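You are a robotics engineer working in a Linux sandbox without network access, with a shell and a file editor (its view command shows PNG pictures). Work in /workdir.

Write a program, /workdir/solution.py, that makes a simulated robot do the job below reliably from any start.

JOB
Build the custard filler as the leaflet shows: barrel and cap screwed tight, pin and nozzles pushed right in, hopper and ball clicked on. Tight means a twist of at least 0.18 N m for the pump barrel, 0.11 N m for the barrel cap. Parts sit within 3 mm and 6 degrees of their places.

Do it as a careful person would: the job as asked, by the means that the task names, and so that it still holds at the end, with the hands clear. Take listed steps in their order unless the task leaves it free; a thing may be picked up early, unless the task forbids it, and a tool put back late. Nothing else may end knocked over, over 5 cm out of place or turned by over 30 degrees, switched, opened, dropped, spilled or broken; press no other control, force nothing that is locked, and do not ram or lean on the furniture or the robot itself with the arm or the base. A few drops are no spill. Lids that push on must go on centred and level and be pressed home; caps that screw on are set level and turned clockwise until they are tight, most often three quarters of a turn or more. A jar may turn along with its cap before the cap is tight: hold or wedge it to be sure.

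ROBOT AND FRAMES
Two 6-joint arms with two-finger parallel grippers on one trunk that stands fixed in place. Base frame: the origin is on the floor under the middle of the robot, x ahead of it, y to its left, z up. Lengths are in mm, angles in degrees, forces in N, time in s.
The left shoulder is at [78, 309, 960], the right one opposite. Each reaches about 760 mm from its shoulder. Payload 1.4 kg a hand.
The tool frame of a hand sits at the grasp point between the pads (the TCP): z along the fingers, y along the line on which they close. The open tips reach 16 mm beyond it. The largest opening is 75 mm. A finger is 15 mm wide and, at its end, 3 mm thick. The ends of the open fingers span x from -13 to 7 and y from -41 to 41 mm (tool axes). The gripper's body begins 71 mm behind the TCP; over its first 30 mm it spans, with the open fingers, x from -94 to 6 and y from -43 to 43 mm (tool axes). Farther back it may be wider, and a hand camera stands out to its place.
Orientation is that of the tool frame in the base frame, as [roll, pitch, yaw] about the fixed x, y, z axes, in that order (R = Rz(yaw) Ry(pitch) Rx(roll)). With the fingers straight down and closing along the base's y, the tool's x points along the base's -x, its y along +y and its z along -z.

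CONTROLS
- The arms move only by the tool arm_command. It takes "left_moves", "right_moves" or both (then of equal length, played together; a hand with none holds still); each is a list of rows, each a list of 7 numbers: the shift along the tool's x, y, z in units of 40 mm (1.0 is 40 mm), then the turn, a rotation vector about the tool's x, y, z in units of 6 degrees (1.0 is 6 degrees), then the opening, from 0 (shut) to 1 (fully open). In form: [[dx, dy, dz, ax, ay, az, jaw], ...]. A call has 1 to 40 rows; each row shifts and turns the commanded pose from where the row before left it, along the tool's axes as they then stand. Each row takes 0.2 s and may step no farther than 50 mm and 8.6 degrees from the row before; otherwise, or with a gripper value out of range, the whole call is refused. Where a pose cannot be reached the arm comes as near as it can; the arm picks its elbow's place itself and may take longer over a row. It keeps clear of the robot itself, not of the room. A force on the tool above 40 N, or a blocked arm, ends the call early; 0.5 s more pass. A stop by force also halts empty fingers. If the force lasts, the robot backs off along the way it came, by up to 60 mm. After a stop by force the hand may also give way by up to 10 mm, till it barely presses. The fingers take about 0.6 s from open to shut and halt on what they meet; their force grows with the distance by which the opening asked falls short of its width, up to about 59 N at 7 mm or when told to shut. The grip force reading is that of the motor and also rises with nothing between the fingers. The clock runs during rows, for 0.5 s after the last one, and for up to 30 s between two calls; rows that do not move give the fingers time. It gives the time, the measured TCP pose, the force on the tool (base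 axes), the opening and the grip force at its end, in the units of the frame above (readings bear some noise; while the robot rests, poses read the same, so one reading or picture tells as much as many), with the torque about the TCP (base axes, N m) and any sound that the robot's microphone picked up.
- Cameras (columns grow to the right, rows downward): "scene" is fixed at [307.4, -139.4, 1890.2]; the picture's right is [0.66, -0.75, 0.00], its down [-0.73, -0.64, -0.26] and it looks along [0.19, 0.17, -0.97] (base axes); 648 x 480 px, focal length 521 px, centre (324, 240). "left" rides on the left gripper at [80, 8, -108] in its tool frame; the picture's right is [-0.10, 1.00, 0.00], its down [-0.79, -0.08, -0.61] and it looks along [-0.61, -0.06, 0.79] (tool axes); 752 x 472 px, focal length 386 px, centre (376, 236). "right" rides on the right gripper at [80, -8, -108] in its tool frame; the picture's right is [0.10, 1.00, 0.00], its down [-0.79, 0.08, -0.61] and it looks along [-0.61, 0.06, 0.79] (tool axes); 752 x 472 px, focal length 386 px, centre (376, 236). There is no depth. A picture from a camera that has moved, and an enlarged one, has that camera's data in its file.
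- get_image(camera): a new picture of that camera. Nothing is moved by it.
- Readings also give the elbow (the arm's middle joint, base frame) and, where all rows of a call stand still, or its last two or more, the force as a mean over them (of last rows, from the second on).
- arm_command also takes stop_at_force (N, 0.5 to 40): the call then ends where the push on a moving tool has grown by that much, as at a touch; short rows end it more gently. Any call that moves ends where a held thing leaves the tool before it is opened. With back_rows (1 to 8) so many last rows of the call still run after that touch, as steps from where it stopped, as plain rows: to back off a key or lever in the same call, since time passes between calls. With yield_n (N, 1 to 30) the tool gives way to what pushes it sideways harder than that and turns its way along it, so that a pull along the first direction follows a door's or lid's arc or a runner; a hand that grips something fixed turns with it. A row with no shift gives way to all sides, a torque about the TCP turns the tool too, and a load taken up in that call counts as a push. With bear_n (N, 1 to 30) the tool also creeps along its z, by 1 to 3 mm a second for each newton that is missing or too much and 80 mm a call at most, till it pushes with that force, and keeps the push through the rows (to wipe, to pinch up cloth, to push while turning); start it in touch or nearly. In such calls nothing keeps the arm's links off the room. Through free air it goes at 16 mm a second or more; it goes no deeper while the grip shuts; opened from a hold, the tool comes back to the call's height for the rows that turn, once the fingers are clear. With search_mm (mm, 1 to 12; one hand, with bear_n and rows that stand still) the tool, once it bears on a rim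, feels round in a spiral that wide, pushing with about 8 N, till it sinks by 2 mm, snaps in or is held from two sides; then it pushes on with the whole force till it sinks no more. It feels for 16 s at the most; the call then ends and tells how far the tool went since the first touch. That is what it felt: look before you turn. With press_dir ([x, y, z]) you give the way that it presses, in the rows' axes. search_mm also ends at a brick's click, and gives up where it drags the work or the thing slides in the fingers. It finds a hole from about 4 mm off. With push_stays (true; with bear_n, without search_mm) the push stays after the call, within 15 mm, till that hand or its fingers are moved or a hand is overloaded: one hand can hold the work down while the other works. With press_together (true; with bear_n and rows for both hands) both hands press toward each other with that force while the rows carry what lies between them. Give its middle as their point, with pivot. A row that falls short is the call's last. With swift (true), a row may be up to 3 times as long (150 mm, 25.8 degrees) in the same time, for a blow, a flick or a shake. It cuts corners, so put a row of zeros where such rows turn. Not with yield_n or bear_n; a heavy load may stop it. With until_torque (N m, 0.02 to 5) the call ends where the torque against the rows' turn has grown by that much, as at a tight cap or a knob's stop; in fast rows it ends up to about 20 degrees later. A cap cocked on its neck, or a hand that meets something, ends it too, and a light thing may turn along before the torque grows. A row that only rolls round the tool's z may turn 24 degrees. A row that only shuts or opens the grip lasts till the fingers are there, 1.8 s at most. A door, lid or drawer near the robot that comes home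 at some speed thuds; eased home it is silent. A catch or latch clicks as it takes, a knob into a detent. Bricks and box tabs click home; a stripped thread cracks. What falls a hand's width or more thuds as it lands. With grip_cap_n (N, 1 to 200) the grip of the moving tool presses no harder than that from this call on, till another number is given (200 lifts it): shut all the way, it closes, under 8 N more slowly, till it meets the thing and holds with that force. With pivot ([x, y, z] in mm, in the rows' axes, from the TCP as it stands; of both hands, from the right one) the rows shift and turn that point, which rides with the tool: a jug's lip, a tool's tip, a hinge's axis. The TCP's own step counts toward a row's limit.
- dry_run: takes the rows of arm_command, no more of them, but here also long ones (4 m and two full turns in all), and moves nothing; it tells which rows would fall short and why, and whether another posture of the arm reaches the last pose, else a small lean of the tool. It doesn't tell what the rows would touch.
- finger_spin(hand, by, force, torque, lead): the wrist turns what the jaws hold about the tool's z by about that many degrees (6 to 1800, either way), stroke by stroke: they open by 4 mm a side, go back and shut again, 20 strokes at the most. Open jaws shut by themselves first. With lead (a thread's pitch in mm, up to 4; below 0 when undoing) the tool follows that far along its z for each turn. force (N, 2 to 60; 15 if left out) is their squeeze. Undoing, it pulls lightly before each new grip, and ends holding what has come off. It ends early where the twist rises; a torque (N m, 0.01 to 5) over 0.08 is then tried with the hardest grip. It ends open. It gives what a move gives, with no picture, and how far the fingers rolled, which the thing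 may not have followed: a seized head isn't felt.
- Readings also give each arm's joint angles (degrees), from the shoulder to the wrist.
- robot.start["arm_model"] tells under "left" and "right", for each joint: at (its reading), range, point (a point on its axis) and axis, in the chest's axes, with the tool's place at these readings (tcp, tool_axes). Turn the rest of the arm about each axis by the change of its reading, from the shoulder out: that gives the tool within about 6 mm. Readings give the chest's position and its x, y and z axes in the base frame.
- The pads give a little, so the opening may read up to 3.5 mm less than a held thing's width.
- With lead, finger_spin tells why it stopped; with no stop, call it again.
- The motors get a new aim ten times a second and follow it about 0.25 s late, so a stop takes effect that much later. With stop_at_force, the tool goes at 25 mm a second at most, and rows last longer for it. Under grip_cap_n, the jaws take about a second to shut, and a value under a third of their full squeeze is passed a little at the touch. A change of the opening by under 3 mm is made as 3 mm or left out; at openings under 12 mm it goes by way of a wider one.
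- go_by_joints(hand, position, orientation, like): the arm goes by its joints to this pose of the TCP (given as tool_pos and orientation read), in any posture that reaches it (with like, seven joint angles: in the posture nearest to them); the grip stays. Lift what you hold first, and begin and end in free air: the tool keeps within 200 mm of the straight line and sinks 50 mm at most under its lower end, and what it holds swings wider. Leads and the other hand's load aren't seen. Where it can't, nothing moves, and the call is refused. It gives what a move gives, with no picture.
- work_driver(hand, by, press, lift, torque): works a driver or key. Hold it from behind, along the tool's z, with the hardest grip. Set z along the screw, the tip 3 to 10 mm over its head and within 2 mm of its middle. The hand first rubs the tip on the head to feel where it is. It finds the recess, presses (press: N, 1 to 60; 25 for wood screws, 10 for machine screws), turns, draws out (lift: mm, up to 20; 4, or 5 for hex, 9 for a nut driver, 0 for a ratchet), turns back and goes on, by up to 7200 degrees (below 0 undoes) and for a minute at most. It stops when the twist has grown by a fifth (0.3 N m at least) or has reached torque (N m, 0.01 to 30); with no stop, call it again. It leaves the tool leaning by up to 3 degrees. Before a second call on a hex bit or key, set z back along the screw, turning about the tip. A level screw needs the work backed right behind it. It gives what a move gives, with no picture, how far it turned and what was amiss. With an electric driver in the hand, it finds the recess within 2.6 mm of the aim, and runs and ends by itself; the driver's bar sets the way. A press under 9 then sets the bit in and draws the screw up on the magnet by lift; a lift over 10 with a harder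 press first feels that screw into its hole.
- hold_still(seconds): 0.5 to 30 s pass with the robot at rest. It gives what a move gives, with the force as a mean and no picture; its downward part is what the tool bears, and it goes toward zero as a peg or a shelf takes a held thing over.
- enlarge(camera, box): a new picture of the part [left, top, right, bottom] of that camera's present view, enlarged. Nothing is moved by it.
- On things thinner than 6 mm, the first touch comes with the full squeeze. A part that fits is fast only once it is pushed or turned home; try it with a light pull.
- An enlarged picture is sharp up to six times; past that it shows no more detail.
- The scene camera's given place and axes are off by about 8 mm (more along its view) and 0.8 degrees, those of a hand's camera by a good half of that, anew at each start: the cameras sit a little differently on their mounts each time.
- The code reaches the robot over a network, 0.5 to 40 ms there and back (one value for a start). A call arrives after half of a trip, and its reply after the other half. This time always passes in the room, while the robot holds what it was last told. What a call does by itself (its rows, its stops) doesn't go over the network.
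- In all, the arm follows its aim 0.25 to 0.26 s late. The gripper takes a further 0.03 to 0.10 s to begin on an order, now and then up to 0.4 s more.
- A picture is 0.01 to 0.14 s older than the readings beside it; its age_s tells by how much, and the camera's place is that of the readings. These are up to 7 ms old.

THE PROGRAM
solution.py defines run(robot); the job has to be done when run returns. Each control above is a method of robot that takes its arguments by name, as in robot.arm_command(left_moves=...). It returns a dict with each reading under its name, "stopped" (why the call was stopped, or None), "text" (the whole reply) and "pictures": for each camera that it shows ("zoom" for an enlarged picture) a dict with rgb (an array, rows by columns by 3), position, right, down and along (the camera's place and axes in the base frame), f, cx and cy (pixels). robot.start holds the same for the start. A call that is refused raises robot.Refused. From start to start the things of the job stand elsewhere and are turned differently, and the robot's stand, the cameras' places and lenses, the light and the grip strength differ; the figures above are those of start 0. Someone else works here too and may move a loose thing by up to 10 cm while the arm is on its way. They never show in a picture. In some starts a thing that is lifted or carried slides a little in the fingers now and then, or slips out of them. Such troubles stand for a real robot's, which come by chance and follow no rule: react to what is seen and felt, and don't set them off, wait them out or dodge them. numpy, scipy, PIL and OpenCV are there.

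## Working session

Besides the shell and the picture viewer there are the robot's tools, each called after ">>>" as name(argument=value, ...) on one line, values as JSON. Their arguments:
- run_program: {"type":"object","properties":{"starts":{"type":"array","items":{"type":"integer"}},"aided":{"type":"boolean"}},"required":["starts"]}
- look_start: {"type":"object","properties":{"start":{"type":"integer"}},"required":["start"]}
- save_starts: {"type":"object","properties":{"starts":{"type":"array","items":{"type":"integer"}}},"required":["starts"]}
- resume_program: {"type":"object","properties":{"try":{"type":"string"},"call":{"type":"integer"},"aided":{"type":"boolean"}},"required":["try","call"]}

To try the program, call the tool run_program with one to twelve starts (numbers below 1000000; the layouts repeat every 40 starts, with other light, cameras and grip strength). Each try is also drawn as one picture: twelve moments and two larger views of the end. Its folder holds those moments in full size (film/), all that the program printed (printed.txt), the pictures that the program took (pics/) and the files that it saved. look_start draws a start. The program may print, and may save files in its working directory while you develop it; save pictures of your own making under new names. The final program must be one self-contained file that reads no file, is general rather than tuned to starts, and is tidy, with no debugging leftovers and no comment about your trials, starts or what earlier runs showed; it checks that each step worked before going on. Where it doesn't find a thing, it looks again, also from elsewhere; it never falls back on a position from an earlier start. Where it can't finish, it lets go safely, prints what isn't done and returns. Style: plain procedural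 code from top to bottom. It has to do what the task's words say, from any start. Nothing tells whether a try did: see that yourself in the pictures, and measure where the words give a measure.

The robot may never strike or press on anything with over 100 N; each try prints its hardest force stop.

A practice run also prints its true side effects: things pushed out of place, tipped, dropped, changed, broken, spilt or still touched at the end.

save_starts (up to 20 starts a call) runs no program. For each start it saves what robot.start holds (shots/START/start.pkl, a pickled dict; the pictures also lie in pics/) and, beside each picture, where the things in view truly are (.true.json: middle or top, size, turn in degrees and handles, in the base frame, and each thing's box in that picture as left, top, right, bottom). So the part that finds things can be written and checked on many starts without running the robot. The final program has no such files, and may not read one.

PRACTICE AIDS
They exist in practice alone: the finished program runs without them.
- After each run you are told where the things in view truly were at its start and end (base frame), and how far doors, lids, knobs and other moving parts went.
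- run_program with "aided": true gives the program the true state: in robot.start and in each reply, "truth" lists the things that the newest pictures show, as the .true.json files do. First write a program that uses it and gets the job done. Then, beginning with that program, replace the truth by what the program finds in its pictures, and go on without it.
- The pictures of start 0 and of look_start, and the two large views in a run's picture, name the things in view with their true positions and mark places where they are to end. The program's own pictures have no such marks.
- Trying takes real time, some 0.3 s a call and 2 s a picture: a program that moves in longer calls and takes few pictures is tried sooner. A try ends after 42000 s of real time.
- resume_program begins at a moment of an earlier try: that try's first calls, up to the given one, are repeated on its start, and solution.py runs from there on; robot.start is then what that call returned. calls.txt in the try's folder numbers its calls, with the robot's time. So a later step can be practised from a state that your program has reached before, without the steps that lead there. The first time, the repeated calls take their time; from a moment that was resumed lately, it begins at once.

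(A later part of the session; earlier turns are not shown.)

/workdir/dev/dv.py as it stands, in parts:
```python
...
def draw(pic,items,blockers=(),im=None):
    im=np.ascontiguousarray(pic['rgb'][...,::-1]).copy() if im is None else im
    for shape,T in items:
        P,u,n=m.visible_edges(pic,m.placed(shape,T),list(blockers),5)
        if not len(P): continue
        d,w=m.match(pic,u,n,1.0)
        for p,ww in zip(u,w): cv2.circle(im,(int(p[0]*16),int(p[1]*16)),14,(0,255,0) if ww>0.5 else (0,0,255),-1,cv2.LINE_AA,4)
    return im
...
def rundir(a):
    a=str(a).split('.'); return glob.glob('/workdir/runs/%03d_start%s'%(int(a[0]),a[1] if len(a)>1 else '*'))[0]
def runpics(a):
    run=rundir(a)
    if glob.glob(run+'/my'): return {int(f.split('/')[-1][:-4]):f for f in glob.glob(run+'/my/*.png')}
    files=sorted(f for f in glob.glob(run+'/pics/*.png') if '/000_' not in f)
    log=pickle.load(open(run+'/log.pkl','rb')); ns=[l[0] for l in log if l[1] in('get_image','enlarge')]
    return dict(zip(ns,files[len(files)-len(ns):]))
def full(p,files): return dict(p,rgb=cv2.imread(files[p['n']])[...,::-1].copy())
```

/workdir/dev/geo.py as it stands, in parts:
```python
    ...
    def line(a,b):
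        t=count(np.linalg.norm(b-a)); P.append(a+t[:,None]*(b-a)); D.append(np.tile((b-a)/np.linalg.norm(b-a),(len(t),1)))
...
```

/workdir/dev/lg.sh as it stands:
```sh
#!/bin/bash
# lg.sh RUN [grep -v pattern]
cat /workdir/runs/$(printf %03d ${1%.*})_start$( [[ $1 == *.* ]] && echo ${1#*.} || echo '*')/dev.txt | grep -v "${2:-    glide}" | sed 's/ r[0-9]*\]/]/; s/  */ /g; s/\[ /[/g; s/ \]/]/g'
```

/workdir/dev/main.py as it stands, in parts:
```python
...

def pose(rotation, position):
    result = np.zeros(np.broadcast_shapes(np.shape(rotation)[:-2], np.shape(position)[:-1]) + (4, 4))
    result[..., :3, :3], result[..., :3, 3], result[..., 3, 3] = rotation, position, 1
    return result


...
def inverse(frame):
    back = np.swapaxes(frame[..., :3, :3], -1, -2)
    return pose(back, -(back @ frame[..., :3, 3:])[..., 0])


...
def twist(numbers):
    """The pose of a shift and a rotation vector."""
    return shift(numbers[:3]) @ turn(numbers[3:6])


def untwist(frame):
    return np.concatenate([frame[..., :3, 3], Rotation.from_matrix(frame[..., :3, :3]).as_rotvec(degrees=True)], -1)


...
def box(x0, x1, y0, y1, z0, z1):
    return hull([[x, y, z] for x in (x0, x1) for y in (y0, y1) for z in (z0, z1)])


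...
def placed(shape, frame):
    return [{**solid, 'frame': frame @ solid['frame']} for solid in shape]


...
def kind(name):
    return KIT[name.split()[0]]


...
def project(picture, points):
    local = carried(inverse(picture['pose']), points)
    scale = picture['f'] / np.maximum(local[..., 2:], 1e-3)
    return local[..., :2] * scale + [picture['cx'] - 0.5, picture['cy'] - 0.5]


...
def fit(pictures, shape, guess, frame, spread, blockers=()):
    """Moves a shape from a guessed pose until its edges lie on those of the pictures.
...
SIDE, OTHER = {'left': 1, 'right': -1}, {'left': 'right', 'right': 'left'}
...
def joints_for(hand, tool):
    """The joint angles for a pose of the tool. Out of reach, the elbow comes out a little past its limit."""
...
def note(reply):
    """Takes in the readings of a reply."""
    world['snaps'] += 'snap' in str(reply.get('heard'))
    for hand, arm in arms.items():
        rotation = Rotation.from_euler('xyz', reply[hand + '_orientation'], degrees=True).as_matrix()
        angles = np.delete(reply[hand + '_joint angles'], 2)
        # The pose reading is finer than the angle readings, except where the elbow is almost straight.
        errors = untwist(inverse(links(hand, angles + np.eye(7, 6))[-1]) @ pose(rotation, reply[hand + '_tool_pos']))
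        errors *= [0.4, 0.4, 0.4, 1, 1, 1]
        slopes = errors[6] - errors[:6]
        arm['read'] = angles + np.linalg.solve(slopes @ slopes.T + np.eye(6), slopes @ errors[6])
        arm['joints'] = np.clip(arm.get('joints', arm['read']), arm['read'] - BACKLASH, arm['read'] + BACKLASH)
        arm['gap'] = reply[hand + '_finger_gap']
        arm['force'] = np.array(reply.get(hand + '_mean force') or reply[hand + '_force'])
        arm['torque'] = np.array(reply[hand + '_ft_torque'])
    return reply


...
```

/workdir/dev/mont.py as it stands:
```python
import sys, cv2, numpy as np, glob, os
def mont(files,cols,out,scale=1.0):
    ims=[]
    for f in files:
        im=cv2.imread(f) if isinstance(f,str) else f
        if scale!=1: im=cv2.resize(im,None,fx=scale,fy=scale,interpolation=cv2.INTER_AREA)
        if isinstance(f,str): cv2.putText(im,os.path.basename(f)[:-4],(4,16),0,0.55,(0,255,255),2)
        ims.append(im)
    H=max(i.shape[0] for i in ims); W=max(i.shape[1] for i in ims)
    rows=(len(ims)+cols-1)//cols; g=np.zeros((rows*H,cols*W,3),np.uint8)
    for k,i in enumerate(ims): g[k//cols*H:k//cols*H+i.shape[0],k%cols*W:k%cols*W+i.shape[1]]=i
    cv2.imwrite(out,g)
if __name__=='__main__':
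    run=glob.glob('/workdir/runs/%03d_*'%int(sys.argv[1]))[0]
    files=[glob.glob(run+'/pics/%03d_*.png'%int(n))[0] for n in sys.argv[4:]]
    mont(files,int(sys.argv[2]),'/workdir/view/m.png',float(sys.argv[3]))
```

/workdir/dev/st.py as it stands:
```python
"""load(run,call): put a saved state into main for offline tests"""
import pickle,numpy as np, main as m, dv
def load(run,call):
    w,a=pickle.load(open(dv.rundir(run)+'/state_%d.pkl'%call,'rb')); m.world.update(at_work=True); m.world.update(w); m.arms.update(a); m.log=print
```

View /workdir/view/m.png

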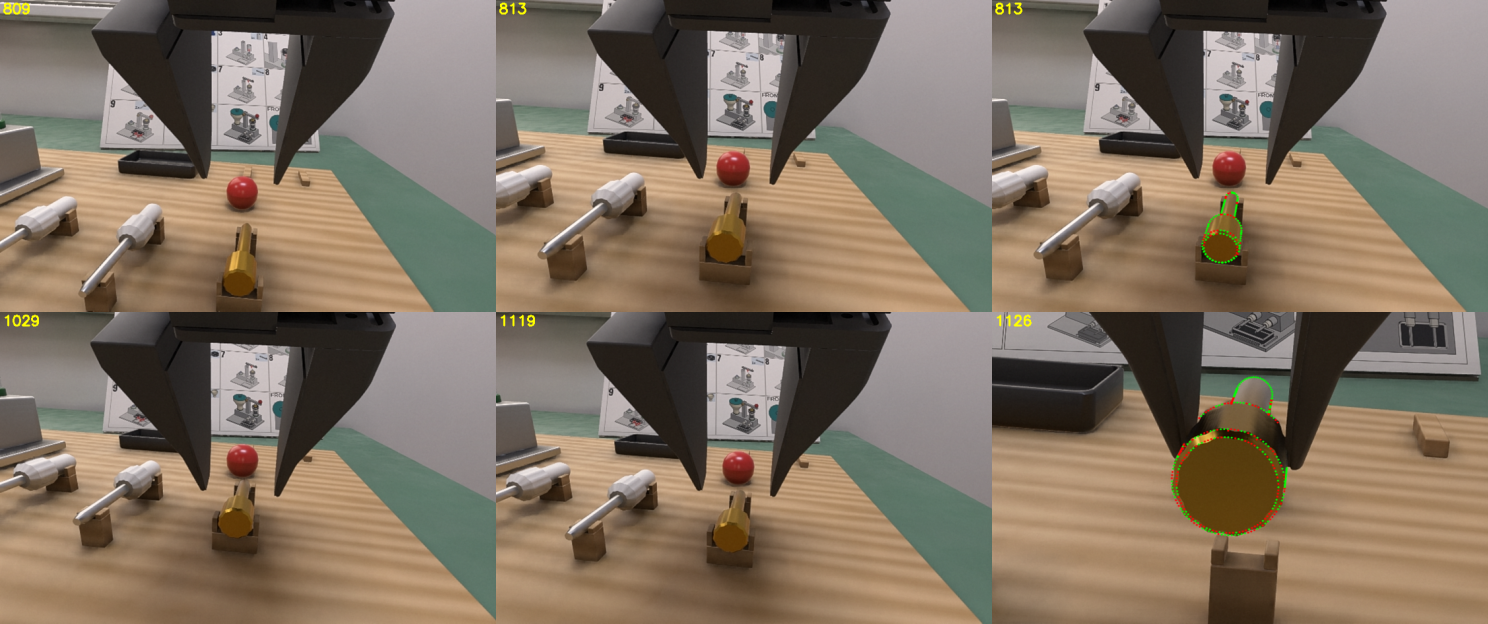

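```bash
cd /workdir/dev; cat dv.py | head -40; cat > t30.py <<'E'
import st, sys, pickle, numpy as np, main as m, dv, cv2, wrap
from main import *
np.set_printoptions(precision=1,suppress=True,linewidth=160)
run=sys.argv[1]; d=dv.rundir(run); F=pickle.load(open(d+'/fits.pkl','rb')); files=dv.runpics(run); ims=[]
for n in map(int,sys.argv[2:]):
    f=[f for f in F if f[1]=='pin' and f[0][0]['n']==n][-1]; p=dv.full(f[0][0],files); at=f[7]
    cr=[box(-12.35,12.35,-15.5,-7.5,-20,-8.8),box(-12.35,-9.3,-15.5,-7.5,-8.8,0),box(9.3,12.35,-15.5,-7.5,-8.8,0)]
    pin=placed(kind('pin')['shape'],at)
    a,q=fit([p],cr,at,at,[2,5,2,0,0,0],pin); print(n,'cradle vs pin',untwist(inverse(at)@a),round(q,2),'pin in base',at[:3,3])
    im=dv.draw(p,[(cr,a)],pin,p['rgb'][...,::-1].copy()); u=project(p,at[:3,3]).astype(int).clip([80,80],[670,390])
    ims.append(cv2.resize(im[u[1]-80:u[1]+80,u[0]-80:u[0]+80],None,fx=3,fy=3,interpolation=cv2.INTER_CUBIC)[::-1,::-1])
dv.mont(ims,3,'/workdir/view/m.png',1)
E
python3 t30.py 66.55 809 813 1025 1029 1115 1119
```

```text
"""dev helpers on top of main"""
import cv2, numpy as np, main as m
from mont import mont
np.set_printoptions(precision=2,suppress=True,linewidth=200)
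def draw(pic,items,blockers=(),im=None):
    im=np.ascontiguousarray(pic['rgb'][...,::-1]).copy() if im is None else im
    for shape,T in items:
        P,u,n=m.visible_edges(pic,m.placed(shape,T),list(blockers),5)
        if not len(P): continue
        d,w=m.match(pic,u,n,1.0)
        for p,ww in zip(u,w): cv2.circle(im,(int(p[0]*16),int(p[1]*16)),14,(0,255,0) if ww>0.5 else (0,0,255),-1,cv2.LINE_AA,4)
    return im
import glob, pickle
def rundir(a):
    a=str(a).split('.'); return glob.glob('/workdir/runs/%03d_start%s'%(int(a[0]),a[1] if len(a)>1 else '*'))[0]
def runpics(a):
    run=rundir(a)
    if glob.glob(run+'/my'): return {int(f.split('/')[-1][:-4]):f for f in glob.glob(run+'/my/*.png')}
    files=sorted(f for f in glob.glob(run+'/pics/*.png') if '/000_' not in f)
    log=pickle.load(open(run+'/log.pkl','rb')); ns=[l[0] for l in log if l[1] in('get_image','enlarge')]
    return dict(zip(ns,files[len(files)-len(ns):]))
def full(p,files): return dict(p,rgb=cv2.imread(files[p['n']])[...,::-1].copy())
809 cradle vs pin [ 0.8 -1.6  1.3  0.   0.   0. ] 0.61 pin in base [ 420.4 -323.5  769.4]
813 cradle vs pin [ 0.8 -1.1  0.7  0.  -0.  -0. ] 0.56 pin in base [ 420.3 -322.8  769. ]
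1025 cradle vs pin [-0.2  3.   0.7 -0.  -0.  -0. ] 0.63 pin in base [ 416.2 -324.4  768.6]
1029 cradle vs pin [-0.2  3.1  0.5  0.  -0.  -0. ] 0.63 pin in base [ 416.  -323.1  768.8]
1115 cradle vs pin [-0.2 -2.4 -1.7 -0.   0.   0. ] 0.48 pin in base [ 416.  -323.4  770.2]
1119 cradle vs pin [-0.4  3.1 -0.   0.  -0.   0. ] 0.63 pin in base [ 415.1 -323.2  770.2]
```

View /workdir/view/m.png

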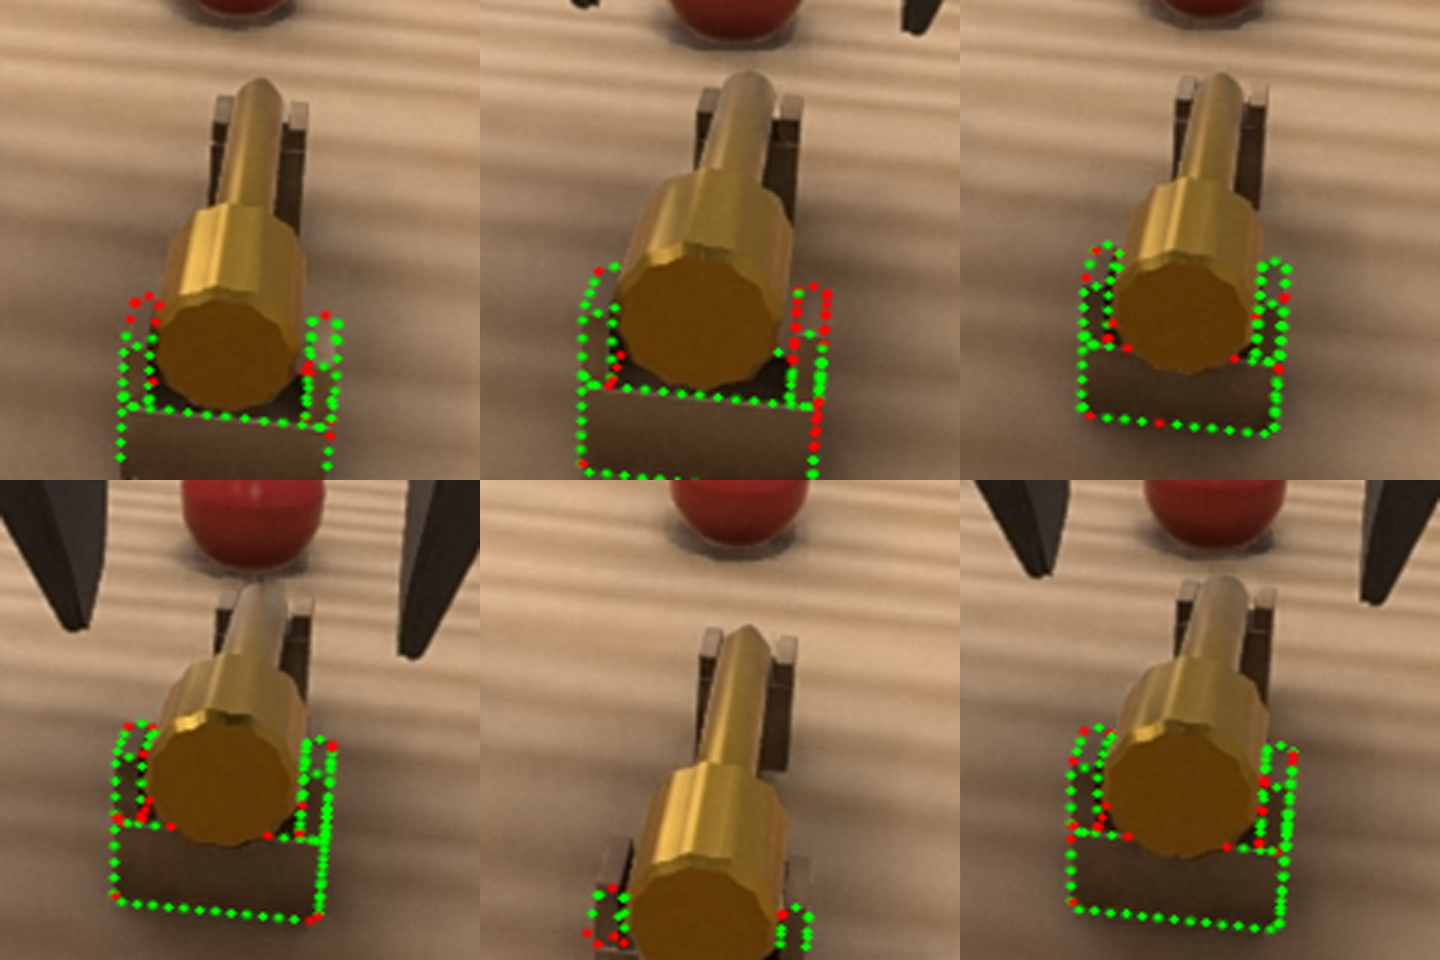

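```bash
cd /workdir/dev; ./lg.sh 66.55 "  fit\|trim" | awk -F'[][ ]' '$2>=745 && $2<=805' | cut -c1-175; cat > t31.py <<'E'
import re,glob,numpy as np
R=[]
for f in glob.glob('/workdir/runs/06[3-6]*/dev.txt'):
    for l in open(f):
        if 'glide' in l and l.rstrip().endswith('L'):
            a=[np.array(x.split(),float) for x in re.findall(r'\[([^\]]*)\]',l)[1:]]
            R.append((f.split('/')[-2],l.split()[0],*a))
step=np.array([r[2] for r in R]); lag=np.array([r[4] for r in R]); err=np.array([r[3] for r in R])
np.set_printoptions(precision=2,suppress=True,linewidth=160)
for j in range(6):
    for s in (1,-1):
        k=step[:,j]*s>0.6; print(j,s,k.sum(),np.percentile(lag[k,j]*s,[0,1,10,50,90,97,99,100]) if k.any() else '')
for r in R:
    if (np.abs(r[4])>2).any(): print(r)
E
python3 t31.py | cut -c1-200 | head -50
```

```text
[745 942s] look collar [0. 0. 0.] 
[745 942s] SEATED collar 0.75 [-0.3 -0.6 0. 0. -0.1 0.] verr [-0.1 0.2 0.1]
[745 942s] TRUTH body [496.0, 29.0, 855.0] -91.0 0 [('dose collar', [70, -1, 160], -43, 0)]
[745 942s] STATE collar
[745 942s] grasp handle right tilt 38 3.34 True
[751 952s] glide [0. 1.3 -0.4 -1.2 0.1 0.7] err [0. 0.06 0.76 0.13 0.12 0.07] aim-read [-0.35 0.8 -0.04 -1.68 -0.27 0.29] L
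[754 954s] glide [0. 1.3 2.7 -3.2 0.1 0.3] err [-0.25 0.25 -0.99 0.13 -0.42 0.03] aim-read [-0.29 1.02 1.04 -1.62 -0.17 0.28] 
[755 955s] pick miss [2.5 3.1 -0.1 0. 0.5 0.3]
[757 957s] gap 6.8 for 8 [1.3 3.4 -0.4 0.4 0.6 0.1]
[758 958s] glide [0. -2.4 -1.6 4. 0. 0.] err [-0.34 -0.78 0.82 -1.76 -0.5 0.08] aim-read [-0.34 -1.63 0.02 -1.16 -0.57 -0.01] 
[760 959s] pinch handle [1.3 -4. -1.]
[764 965s] look handle [10.7 -47.3 50.1 -1.1 -1. 0.9] verr [0.6 -1.3 1.2]
[767 970s] glide [0.2 -2.5 3.8 -3.9 0.8 0.6] err [-0.29 -1.55 0.12 -0.36 -0.32 -0.02] aim-read [-0.02 -2.4 2.16 -2.11 -0.07 0.23] L
[770 970s] look handle [2. -0.9 13.2 8.8 -0.9 -0.5] verr [0.7 -1.7 1.1]
[772 973s] glide [0. -1.1 5.3 -5.6 0.3 0.9] err [0. -1.01 0.41 -0.96 -0.15 -0.02] aim-read [-0.31 -2.64 2.51 -2.88 -0.06 0.24] L
[775 974s] look handle [3.8 -1.7 20.3 8.8 -0.7 0.4] verr [0.5 -1.7 0.1]
[777 977s] glide [0.1 -1. 5.4 -5.5 0.4 0.8] err [0.08 -0.35 0.15 -0.77 0.02 0.15] aim-read [-0.29 -2.42 2.45 -2.98 0.11 0.4] L
[780 978s] look handle [5. -2.3 24.9 9.1 -0.5 -0.] verr [0.7 -1.7 0.5]
[782 981s] glide [0.1 -2.5 5.2 -5.3 0.3 1.] err [0.09 -0.34 0.07 -0.62 -0.08 0.08] aim-read [-0.22 -2.58 2.45 -2.97 0.01 0.4] L
[785 982s] look handle [5. -1.2 24.7 9.3 -0.7 -0.1] verr [-0.3 -1.7 0.4]
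[790 989s] dip 0.0 [1.7 -1.9 7.8 6. -2.6 0.]
[791 992s] glide [-0. -5.9 10.7 -9.5 -0.5 0.1] err [-0.06 -0.78 0.43 1.44 -0.47 0.09] aim-read [-0.04 -3.15 2.84 -0.99 -1. -0.03] 
[791 992s] wipe [0.4 -0.5 14.3 11.1 0.1 -0.2]
[792 995s] glide [-2.2 9.4 -18.3 19. -5.3 1.2] err [-0.35 -2.03 3.12 -2. -0.94 -0.09] aim-read [-0.62 -1.25 2.32 -1.4 -1.34 0.27] 
[792 995s] straight [1.5 -0.5 6. -0.5 -1.1 -0.2]
[795 996s] look handle [2.3 -0.5 5.3 -1.8 -1.8 0.1] verr [-0.1 -1.2 0.3]
[795 996s] STATE entered handle
[796 997s] glide [-0.1 -2.7 7.5 -7.1 -0.8 0.4] err [-0.12 -0.51 1.09 -0.82 -0.59 -0.3] aim-read [-0.47 -2.88 3.5 -3.25 -0.99 0.06] 
[796 997s] feed -1 [0.2 2. -0.8 -0.1 -0.4 -0.5] [2.2 1.6 0.5]
[799 998s] look handle [-0.1 -0.2 -0. 0.2 0.4 0.5] verr [-0.2 -0.7 0.7]
[799 998s] centre [0.1 0.2 0.]
[802 1002s] glide [0. 1. -8.4 7.4 0. 0.] err [0. -1.65 3.16 -1.84 0. -0.] aim-read [-0.07 -0.88 2.36 -1.24 -0.16 -0.05] 
[805 1002s] look handle 
[805 1002s] SEATED handle 0.72 [-0.5 0.4 -1. 0.1 -1. -1.] verr [-1.8 -1.6 1.3]
[805 1002s] TRUTH body [496.0, 29.0, 855.0] -91.0 0 [('pump handle', [60, 1, 201], 1, 0)]
[805 1002s] STATE handle
[805 1002s] grasp pin right tilt 34 2.03 True
0 1 52 [0.01 0.03 0.24 0.39 0.7  5.51 6.39 6.57]
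0 -1 53 [0.06 0.13 0.25 0.45 0.6  0.8  0.88 0.9 ]
1 1 426 [-0.26 -0.01  0.32  0.67  1.    1.2   1.43  4.13]
1 -1 90 [-0.21 -0.07  0.64  1.17  1.88 17.79 18.3  18.55]
2 1 543 [-1.36 -0.7  -0.1   0.41  0.9   1.51  2.48  9.02]
2 -1 53 [-0.26 -0.09  0.37  0.83  1.31  1.69  1.77  1.79]
3 1 46 [-0.57 -0.4   0.08  0.61  1.15  5.73  5.89  5.95]
3 -1 603 [-0.93 -0.35  0.09  0.51  1.13  1.87  2.68  2.98]
4 1 453 [-0.57 -0.05  0.17  0.44  0.74  0.86  1.18  7.57]
4 -1 32 [-0.11 -0.1   0.08  0.35  0.84  0.95  1.06  1.12]
5 1 521 [-0.2  -0.05  0.19  0.44  0.7   0.92  1.16 15.05]
5 -1 48 [0.02 0.05 0.23 0.45 0.81 0.88 0.9  0.9 ]
('064_start8', '[23', array([  6.4, -16.4,  10. ,   3.7,   7.1,  13.2]), array([  6.3 , -17.6 ,   8.71,   5.22,   7.09,  14.65]), array([  6.57, -18.55,   9.02,   5.82,   7.57,  15.05]))
('063_start11', '[23', array([  4.6, -15.7,   8.5,   3.6,   4.8,  12.6]), array([  3.63, -17.  ,   7.42,   4.72,   3.86,  13.66]), array([  3.9 , -17.92,   7.92,   5.32,   4.29,  14.01]))
('066_start55', '[708', array([ 0.1, -0.5,  4.4, -4.1,  0.3,  0.9]), array([ 0.06, -0.7 ,  2.61, -1.93, -0.4 , -0.31]), array([-0.32, -1.56,  3.42, -2.77,  0.1 ,  0.09]))
('066_start55', '[726', array([ 0.1, -0.5,  3. , -2.4,  0.7,  0.7]), array([ 0.09, -0.56,  0.76, -0.28, -0.49, -0.06]), array([-0.33, -1.41,  2.41, -1.95,  0.  ,  0.19]))
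('066_start55', '[767', array([ 0.2, -2.5,  3.8, -3.9,  0.8,  0.6]), array([-0.29, -1.55,  0.12, -0.36, -0.32, -0.02]), array([-0.02, -2.4 ,  2.16, -2.11, -0.07,  0.23]))
('066_start55', '[772', array([ 0. , -1.1,  5.3, -5.6,  0.3,  0.9]), array([ 0.  , -1.01,  0.41, -0.96, -0.15, -0.02]), array([-0.31, -2.64,  2.51, -2.88, -0.06,  0.24]))
('066_start55', '[777', array([ 0.1, -1. ,  5.4, -5.5,  0.4,  0.8]), array([ 0.08, -0.35,  0.15, -0.77,  0.02,  0.15]), array([-0.29, -2.42,  2.45, -2.98,  0.11,  0.4 ]))
('066_start55', '[782', array([ 0.1, -2.5,  5.2, -5.3,  0.3,  1. ]), array([ 0.09, -0.34,  0.07, -0.62, -0.08,  0.08]), array([-0.22, -2.58,  2.45, -2.97,  0.01,  0.4 ]))
('066_start55', '[811', array([-0.1,  2.5, -0.2, -3. ,  0.3,  0.9]), array([-0.08,  0.16,  1.05,  0.12, -0.34,  0.04]), array([-0.34,  0.93,  0.25, -2.31, -0.25,  0.4 ]))
('066_start55', '[826', array([-0.2,  2.6, -0.3, -3. , -0.1,  0.6]), array([-0.17,  0.24,  1.02,  0.28, -0.25, -0.24]), array([-0.59,  1.09,  0.22, -2.08, -0.59,  0.14]))
('066_start55', '[841', array([-0.4,  2.3, -0.2, -3.4, -0.2,  0.4]), array([-0.36, -0.13,  1.41, -0.34, -0.2 , -0.25]), array([-0.64,  0.84,  0.61, -2.57, -0.6 ,  0.01]))
('066_start55', '[856', array([-0.2,  2.2, -0. , -3.1, -0. ,  0.7]), array([-0.23, -0.02, -0.06, -0.57, -0.03, -0.25]), array([-0.69,  0.88,  0.78, -2.93, -0.41,  0.01]))
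('066_start55', '[871', array([-0.3,  2.2, -0. , -2.9,  0.3,  0.6]), array([-0.25,  0.04, -0.17,  0.35, -0.65, -0.36]), array([-0.84,  0.93,  0.68, -2.08, -0.57, -0.23]))
('066_start55', '[886', array([-0.4,  2.4, -0.4, -3.1,  0. ,  0.5]), array([-0.37, -0.02,  1.39, -0.37, -0.15, -0.38]), array([-0.79,  0.89,  0.59, -2.62, -0.54, -0.25]))
('066_start55', '[901', array([-0.1,  2.1, -0.1, -3. ,  0.3,  0.8]), array([-0.29,  0.13, -0.12, -0.36, -0.51, -0.22]), array([-0.53,  1.04,  0.79, -2.74, -0.42, -0.09]))
('065_start15', '[522', array([ 0.4, -0.8,  4. , -3.2,  0.6,  0.5]), array([-0.3 , -0.7 ,  1.21, -0.76, -0.55, -0.13]), array([-0.14, -1.84,  2.06, -1.86, -0.1 ,  0.08]))
('065_start15', '[611', array([ 0.4, -1.1,  4.9, -3.9,  0.9,  0.8]), array([ 0.3 , -0.92,  1.46, -0.98,  0.15, -0.03]), array([ 0.66, -2.18,  2.02, -1.87,  0.47,  0.39]))
('065_start15', '[826', array([ 0.1, -0.1,  4.4, -4.8,  0.4,  1. ]), array([ 0.11, -0.04,  0.11, -1.28, -0.47,  0.13]), array([-0.32, -1.53,  1.68, -2.68, -0.22,  0.42]))
('065_start15', '[831', array([ 0.3,  0.5,  4. , -4.7,  0.6,  1.1]), array([-0.07, -0.93,  0.08, -0.5 , -0.1 ,  0.13]), array([ 0.09, -0.04,  1.71, -2.44,  0.16,  0.48]))
('065_start15', '[836', array([ 0.2, -0. ,  4.6, -5.2,  0.2,  0.8]), array([-0.1 , -0.11, -0.81, -0.04, -0.06, -0.17]), array([ 0.06, -0.39,  0.86, -2.23,  0.14,  0.25]))
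('064_start13', '[682', array([ 0.4,  2.3,  0.2, -1.9,  0.8,  0.6]), array([-0.11,  2.03, -0.2 , -0.9 , -0.95,  0.1 ]), array([ 0.18,  2.77,  0.26, -1.35, -0.57,  0.65]))
('063_start8', '[23', array([  6.1, -16.5,  10.3,   3.6,   6.6,  13. ]), array([  5.94, -17.28,   8.56,   5.35,   6.54,  13.87]), array([  6.21, -18.27,   8.98,   5.95,   6.88,  14.28]))
('064_start11', '[23', array([  5.3, -15.6,   8.5,   3.6,   5.3,  13.1]), array([  4.62, -16.73,   7.2 ,   4.97,   4.4 ,  14.04]), array([  4.89, -17.72,   7.76,   5.57,   4.96,  14.28]))
('064_start11', '[537', array([-0.2,  1.3,  3.4, -3. ,  0.3,  0.9]), array([-0.28,  3.02, -0.68,  0.34, -0.84,  0.42]), array([-0.89,  4.13,  0.24, -0.86, -0.53,  0.8 ]))
('065_start14', '[619', array([ 0.6,  0.1,  2.8, -3.5,  0.8,  1.1]), array([ 0.03, -0.04,  0.83, -1.35, -0.11,  0.16]), array([ 0.3 , -0.3 ,  1.74, -2.02,  0.23,  0.67]))
```

```bash
cd /workdir/dev; ./lg.sh 66.55 "  fit\|trim" | awk -F'[][ ]' '$2>=640 && $2<=745' | cut -c1-165 | grep -v "look\|pick miss\|gap"; python3 - <<'E'
import pickle,numpy as np
np.set_printoptions(precision=1,suppress=True,linewidth=160)
L=pickle.load(open('/workdir/runs/066_start55/log.pkl','rb'))
for n,name,k,r in L:
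    if 692<=n<=712 and name in('arm_command','go_by_joints'):
        print(n,name,len(k.get('right_moves',[])),np.delete(r['right_joint angles'],2),r['right_force'],r['text'].split('\n')[0][:150])
E
```

```text
[640 827s] stroke 8 15 twist 0.03 55.1 [-0.7 -1.8 4.5 0.8 0. 0.4] [0.9 -1.9 -2.2] [0.11 -0.05 0.02]
[646 834s] SEATED cap 0.66 [-2.4 1. 1.2 0.3 -0.2 -0.] verr [-2.1 0.8 1.3]
[647 838s] glide [2.9 -20.7 41.2 -48.5 17.2 39.8] err [-0.44 -0.9 1.43 -1.43 -0.45 -0.03] aim-read [-0.16 -1.75 2.32 -2.33 0.05 0.37] 
[650 842s] stroke 17 5 twist 0.05 55.1 [-5.2 -0.2 2.8 -0. -0.9 -0.1] [2.7 -0.3 1.4] [0. 0.12 0.04]
[651 843s] stroke 17 5 twist 0.05 55.1 [-5.2 -0.1 2.9 -0.2 -0.8 -0.2] [2.2 -0.5 0.6] [-0.01 0.07 0.03]
[652 844s] stroke 17 5 twist 0.07 55.1 [-5.2 -0.1 2.9 0.1 -0.7 -0.1] [2.2 -0.7 1.5] [0.05 0.11 0.06]
[653 845s] stroke 17 5 twist 0.12 55.1 [-5. 0. 3.1 0.1 -0.8 -0.1] [-0.2 -1.1 1.2] [-0.01 0.07 0.12]
[659 849s] SEATED cap 0.59 [1. -0.6 0.3 -1.2 -0.9 0.] verr [1.1 -0.6 0.4]
[660 850s] glide [-0.4 0.2 0.6 -0.2 -0.8 -1.2] err [-0.26 -0.31 0.51 -0.1 -0.24 -0.01] aim-read [-0.53 0.31 1.41 -1. -0.64 -0.46] 
[663 854s] stroke 20 5 twist 0.13 54.7 [-4.2 0.2 1.5 -0.4 -0.3 -0.3] [1.9 -1.1 2.] [-0.1 0.02 0.12]
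[664 855s] stroke 20 5 twist 0.13 54.7 [-4.4 -0.1 1.6 -0.4 -0.6 -0.4] [1.8 -0.8 2.1] [-0.08 0.08 0.11]
[665 856s] stroke 20 5 twist 0.19 54.7 [-4.2 -0.2 1.5 -0.5 -0.5 -0.5] [1.9 -0.2 1.9] [0. 0.15 0.18]
[666 857s] stroke 20 5 twist 0.23 54.7 [-4.1 -0.4 1.6 -0.1 -0.5 -0.3] [2.3 -0.9 3.6] [0.01 0.2 0.22]
[672 861s] SEATED cap 0.6 [1.2 -0.7 -0.3 -1.2 -1.2 0.] verr [1.3 -0.7 -0.2]
[673 862s] glide [-0.2 -0.4 1.5 -1.3 -0.1 0.1] err [-0.21 -0.34 0.92 -0.61 -0.11 0.07] aim-read [-0.48 -1.2 1.82 -1.51 -0.01 -0.06] 
[676 866s] stroke 20 5 twist 0.32 53.6 [-5.1 -0.1 2.1 -0.5 -0.8 -0.7] [3. -0.3 1.4] [0.07 0.25 0.31]
[677 867s] stroke 20 5 twist 0.38 53.6 [-6.2 0.2 3.8 -0.7 -1.3 -1.8] [5.2 1.5 -0.8] [0.05 0.03 0.38]
[678 868s] stroke 20 5 twist 0.44 53.6 [-7.8 0.6 5.9 -0.3 -1.6 -2.1] [5.8 1.3 -0.5] [-0.03 0.03 0.45]
[679 869s] stroke 20 5 twist 0.44 52.9 [-9.2 0.3 7.4 -0.7 -2.2 -2.2] [5.2 1.3 -2.5] [0.02 -0.01 0.43]
[685 874s] SEATED cap 0.63 [1.4 -0.6 -0.4 -1.2 -1. 0.] verr [1.5 -0.6 -0.3]
[686 875s] glide [0. -2. -3.9 5.9 0. 0.] err [0. -1. 1.81 -1.25 0. 0.02] aim-read [-0.23 -1.86 1.01 -0.65 0.02 -0.01] 
[686 875s] TRUTH body [496.0, 29.0, 855.0] -91.0 0 [('barrel cap', [70, 0, 144], -14, 0)]
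[686 875s] STATE cap
[686 875s] grasp collar right tilt 42 3.19 True
[692 885s] glide [-0.2 1.5 1. -2.2 0. 0.5] err [-0.17 0.24 -0.17 0.1 0.04 -0.68] aim-read [-0.55 0.86 0.73 -0.8 -0.12 -0.28] L
[695 888s] glide [-0.1 2.2 0.8 -2.9 0.1 -0.6] err [-0.18 -0.03 0.58 -0.82 0.01 -0.14] aim-read [-0.32 0.71 1.4 -1.67 -0.08 -0.59] 
[699 893s] glide [0. -3.1 -1. 4.1 0. 0.] err [-0.33 -0.28 1.16 -1.01 -0.1 -0.14] aim-read [-0.33 -1.14 0.36 -0.41 -0.05 -0.16] 
[701 894s] pinch collar [0.2 2. -0.9]
[708 903s] glide [0.1 -0.5 4.4 -4.1 0.3 0.9] err [0.06 -0.7 2.61 -1.93 -0.4 -0.31] aim-read [-0.32 -1.56 3.42 -2.77 0.1 0.09] L
[719 915s] dip 0.0 [-3.4 4.9 29.9 -5.6 -6.2 -0.8]
[720 920s] rock [-7.6 7. 30.8 1.5 0.6 0.1]
[724 923s] glide [-0. -0.2 -3.4 3.6 -0. -0.] err [-0. -0.04 2.41 -1.82 -0. -0.06] aim-read [-0.18 -0.89 1.61 -1.22 -0.15 -0.16] 
[726 925s] glide [0.1 -0.5 3. -2.4 0.7 0.7] err [0.09 -0.56 0.76 -0.28 -0.49 -0.06] aim-read [-0.33 -1.41 2.41 -1.95 0. 0.19] L
[735 935s] dip 0.0 [-0.3 -0.1 20.8 -4.1 -3.7 -0.6]
[738 936s] STATE entered collar
[739 938s] glide [-0.6 -4.9 13.6 -14.1 -1.7 -0.1] err [-0.33 -1.04 0.59 -0.27 -0.62 -0.07] aim-read [-0.6 -1.89 2.63 -2.08 -1.02 -0.11] 
[739 938s] feed 7.4 [-1.5 0.1 1.3 -0.4 -0.7 -0.1] [2. 2.8 0.9]
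[742 941s] glide [-0. -0.9 -5.5 6.4 -0. -0.] err [-0.01 -0.74 2.4 -1.69 -0. 0.] aim-read [-0.07 -1.6 1.6 -1.09 -0.05 -0.11] 
[745 942s] SEATED collar 0.75 [-0.3 -0.6 0. 0. -0.1 0.] verr [-0.1 0.2 0.1]
[745 942s] TRUTH body [496.0, 29.0, 855.0] -91.0 0 [('dose collar', [70, -1, 160], -43, 0)]
[745 942s] STATE collar
[745 942s] grasp handle right tilt 38 3.34 True
692 arm_command 4 [  0.3  43.   93.5  20.1  54.4 -60.7] [-0.1, -0.6, 0.1] time: 885.3
695 arm_command 4 [  0.6  45.2  93.7  18.   54.5 -61.1] [0.5, -0.3, 0.6] time: 887.8
696 arm_command 2 [  0.5  45.7  94.8  16.2  54.7 -61.3] [-1.8, 0.4, 0.5] time: 888.8
697 arm_command 1 [  0.8  45.6  94.6  16.8  54.8 -61. ] [-1.7, -0.7, -0.2] time: 889.5
698 arm_command 1 [  1.   45.6  94.4  16.7  55.1 -61. ] [-0.3, -0.6, -1.1] time: 891.3
699 arm_command 4 [  1.3  42.7  92.2  21.8  55.2 -60.9] [-0.1, -0.1, -1.5] time: 892.7
702 arm_command 14 [32.5 22.1 80.3 33.5 97.3  3.4] [-3.0, -2.6, -2.0] time: 897.3
706 arm_command 4 [31.1 33.2 68.1 33.3 96.6  2.7] [-2.8, -2.1, -0.6] time: 900.1
707 arm_command 3 [30.8 32.5 68.8 34.8 95.9  1.8] [5.3, 3.3, 1.7] time: 901.2
708 arm_command 4 [31.1 32.7 70.6 32.7 96.8  3. ] [0.0, -1.3, -0.1] time: 902.6
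712 arm_command 4 [31.3 33.1 69.  34.5 96.3  3. ] [-0.1, -0.5, 0.2] time: 905.4
```

```bash
cd /workdir/dev; cat > t32.py <<'E'
import re,sys,pickle,numpy as np, dv
from main import *
import matplotlib; matplotlib.use('Agg'); import matplotlib.pyplot as plt
E
python3 t32.py 2>&1 | tail -1; cat > t32.py <<'E'
import re,sys,pickle,numpy as np, dv, cv2
from main import *
ims=[]
for run in sys.argv[1:]:
  L=pickle.load(open(dv.rundir(run)+'/log.pkl','rb'))
  for hand in SIDE:
    im=np.full((240,1700,3),255,np.uint8); C=None; prev=None
    for y in range(-3,4): cv2.line(im,(0,120-30*y),(1700,120-30*y),(0,0,0) if y==0 else (220,220,220))
    for n,name,k,r in L:
        if name=='go_by_joints' and k['hand']==hand:
            C=pose(Rotation.from_euler('xyz',k['orientation'],degrees=True).as_matrix(),k['position']); cv2.line(im,(n,0),(n,240),(200,0,200))
        if name=='arm_command' and r['stopped']: C=None
        if name=='arm_command' and hand+'_moves' in k and C is not None:
            for row in k[hand+'_moves']: C=C@twist(np.array(row[:6])*[40,40,40,6,6,6])
            T=pose(Rotation.from_euler('xyz',r[hand+'_orientation'],degrees=True).as_matrix(),r[hand+'_tool_pos'])
            d=joints_for(hand,C)-joints_for(hand,T)
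            for j,c in ((1,(255,0,0)),(2,(0,160,0)),(3,(0,0,255))): cv2.circle(im,(n,int(120-30*np.clip(d[j],-4,4))),1,c,-1)
    cv2.putText(im,run+hand,(0,15),0,0.5,(0,0,0)); ims.append(im)
cv2.imwrite('/workdir/view/m.png',np.vstack(ims))
E
python3 t32.py 66.55 66.58
```

```text
ModuleNotFoundError: No module named 'matplotlib'
```

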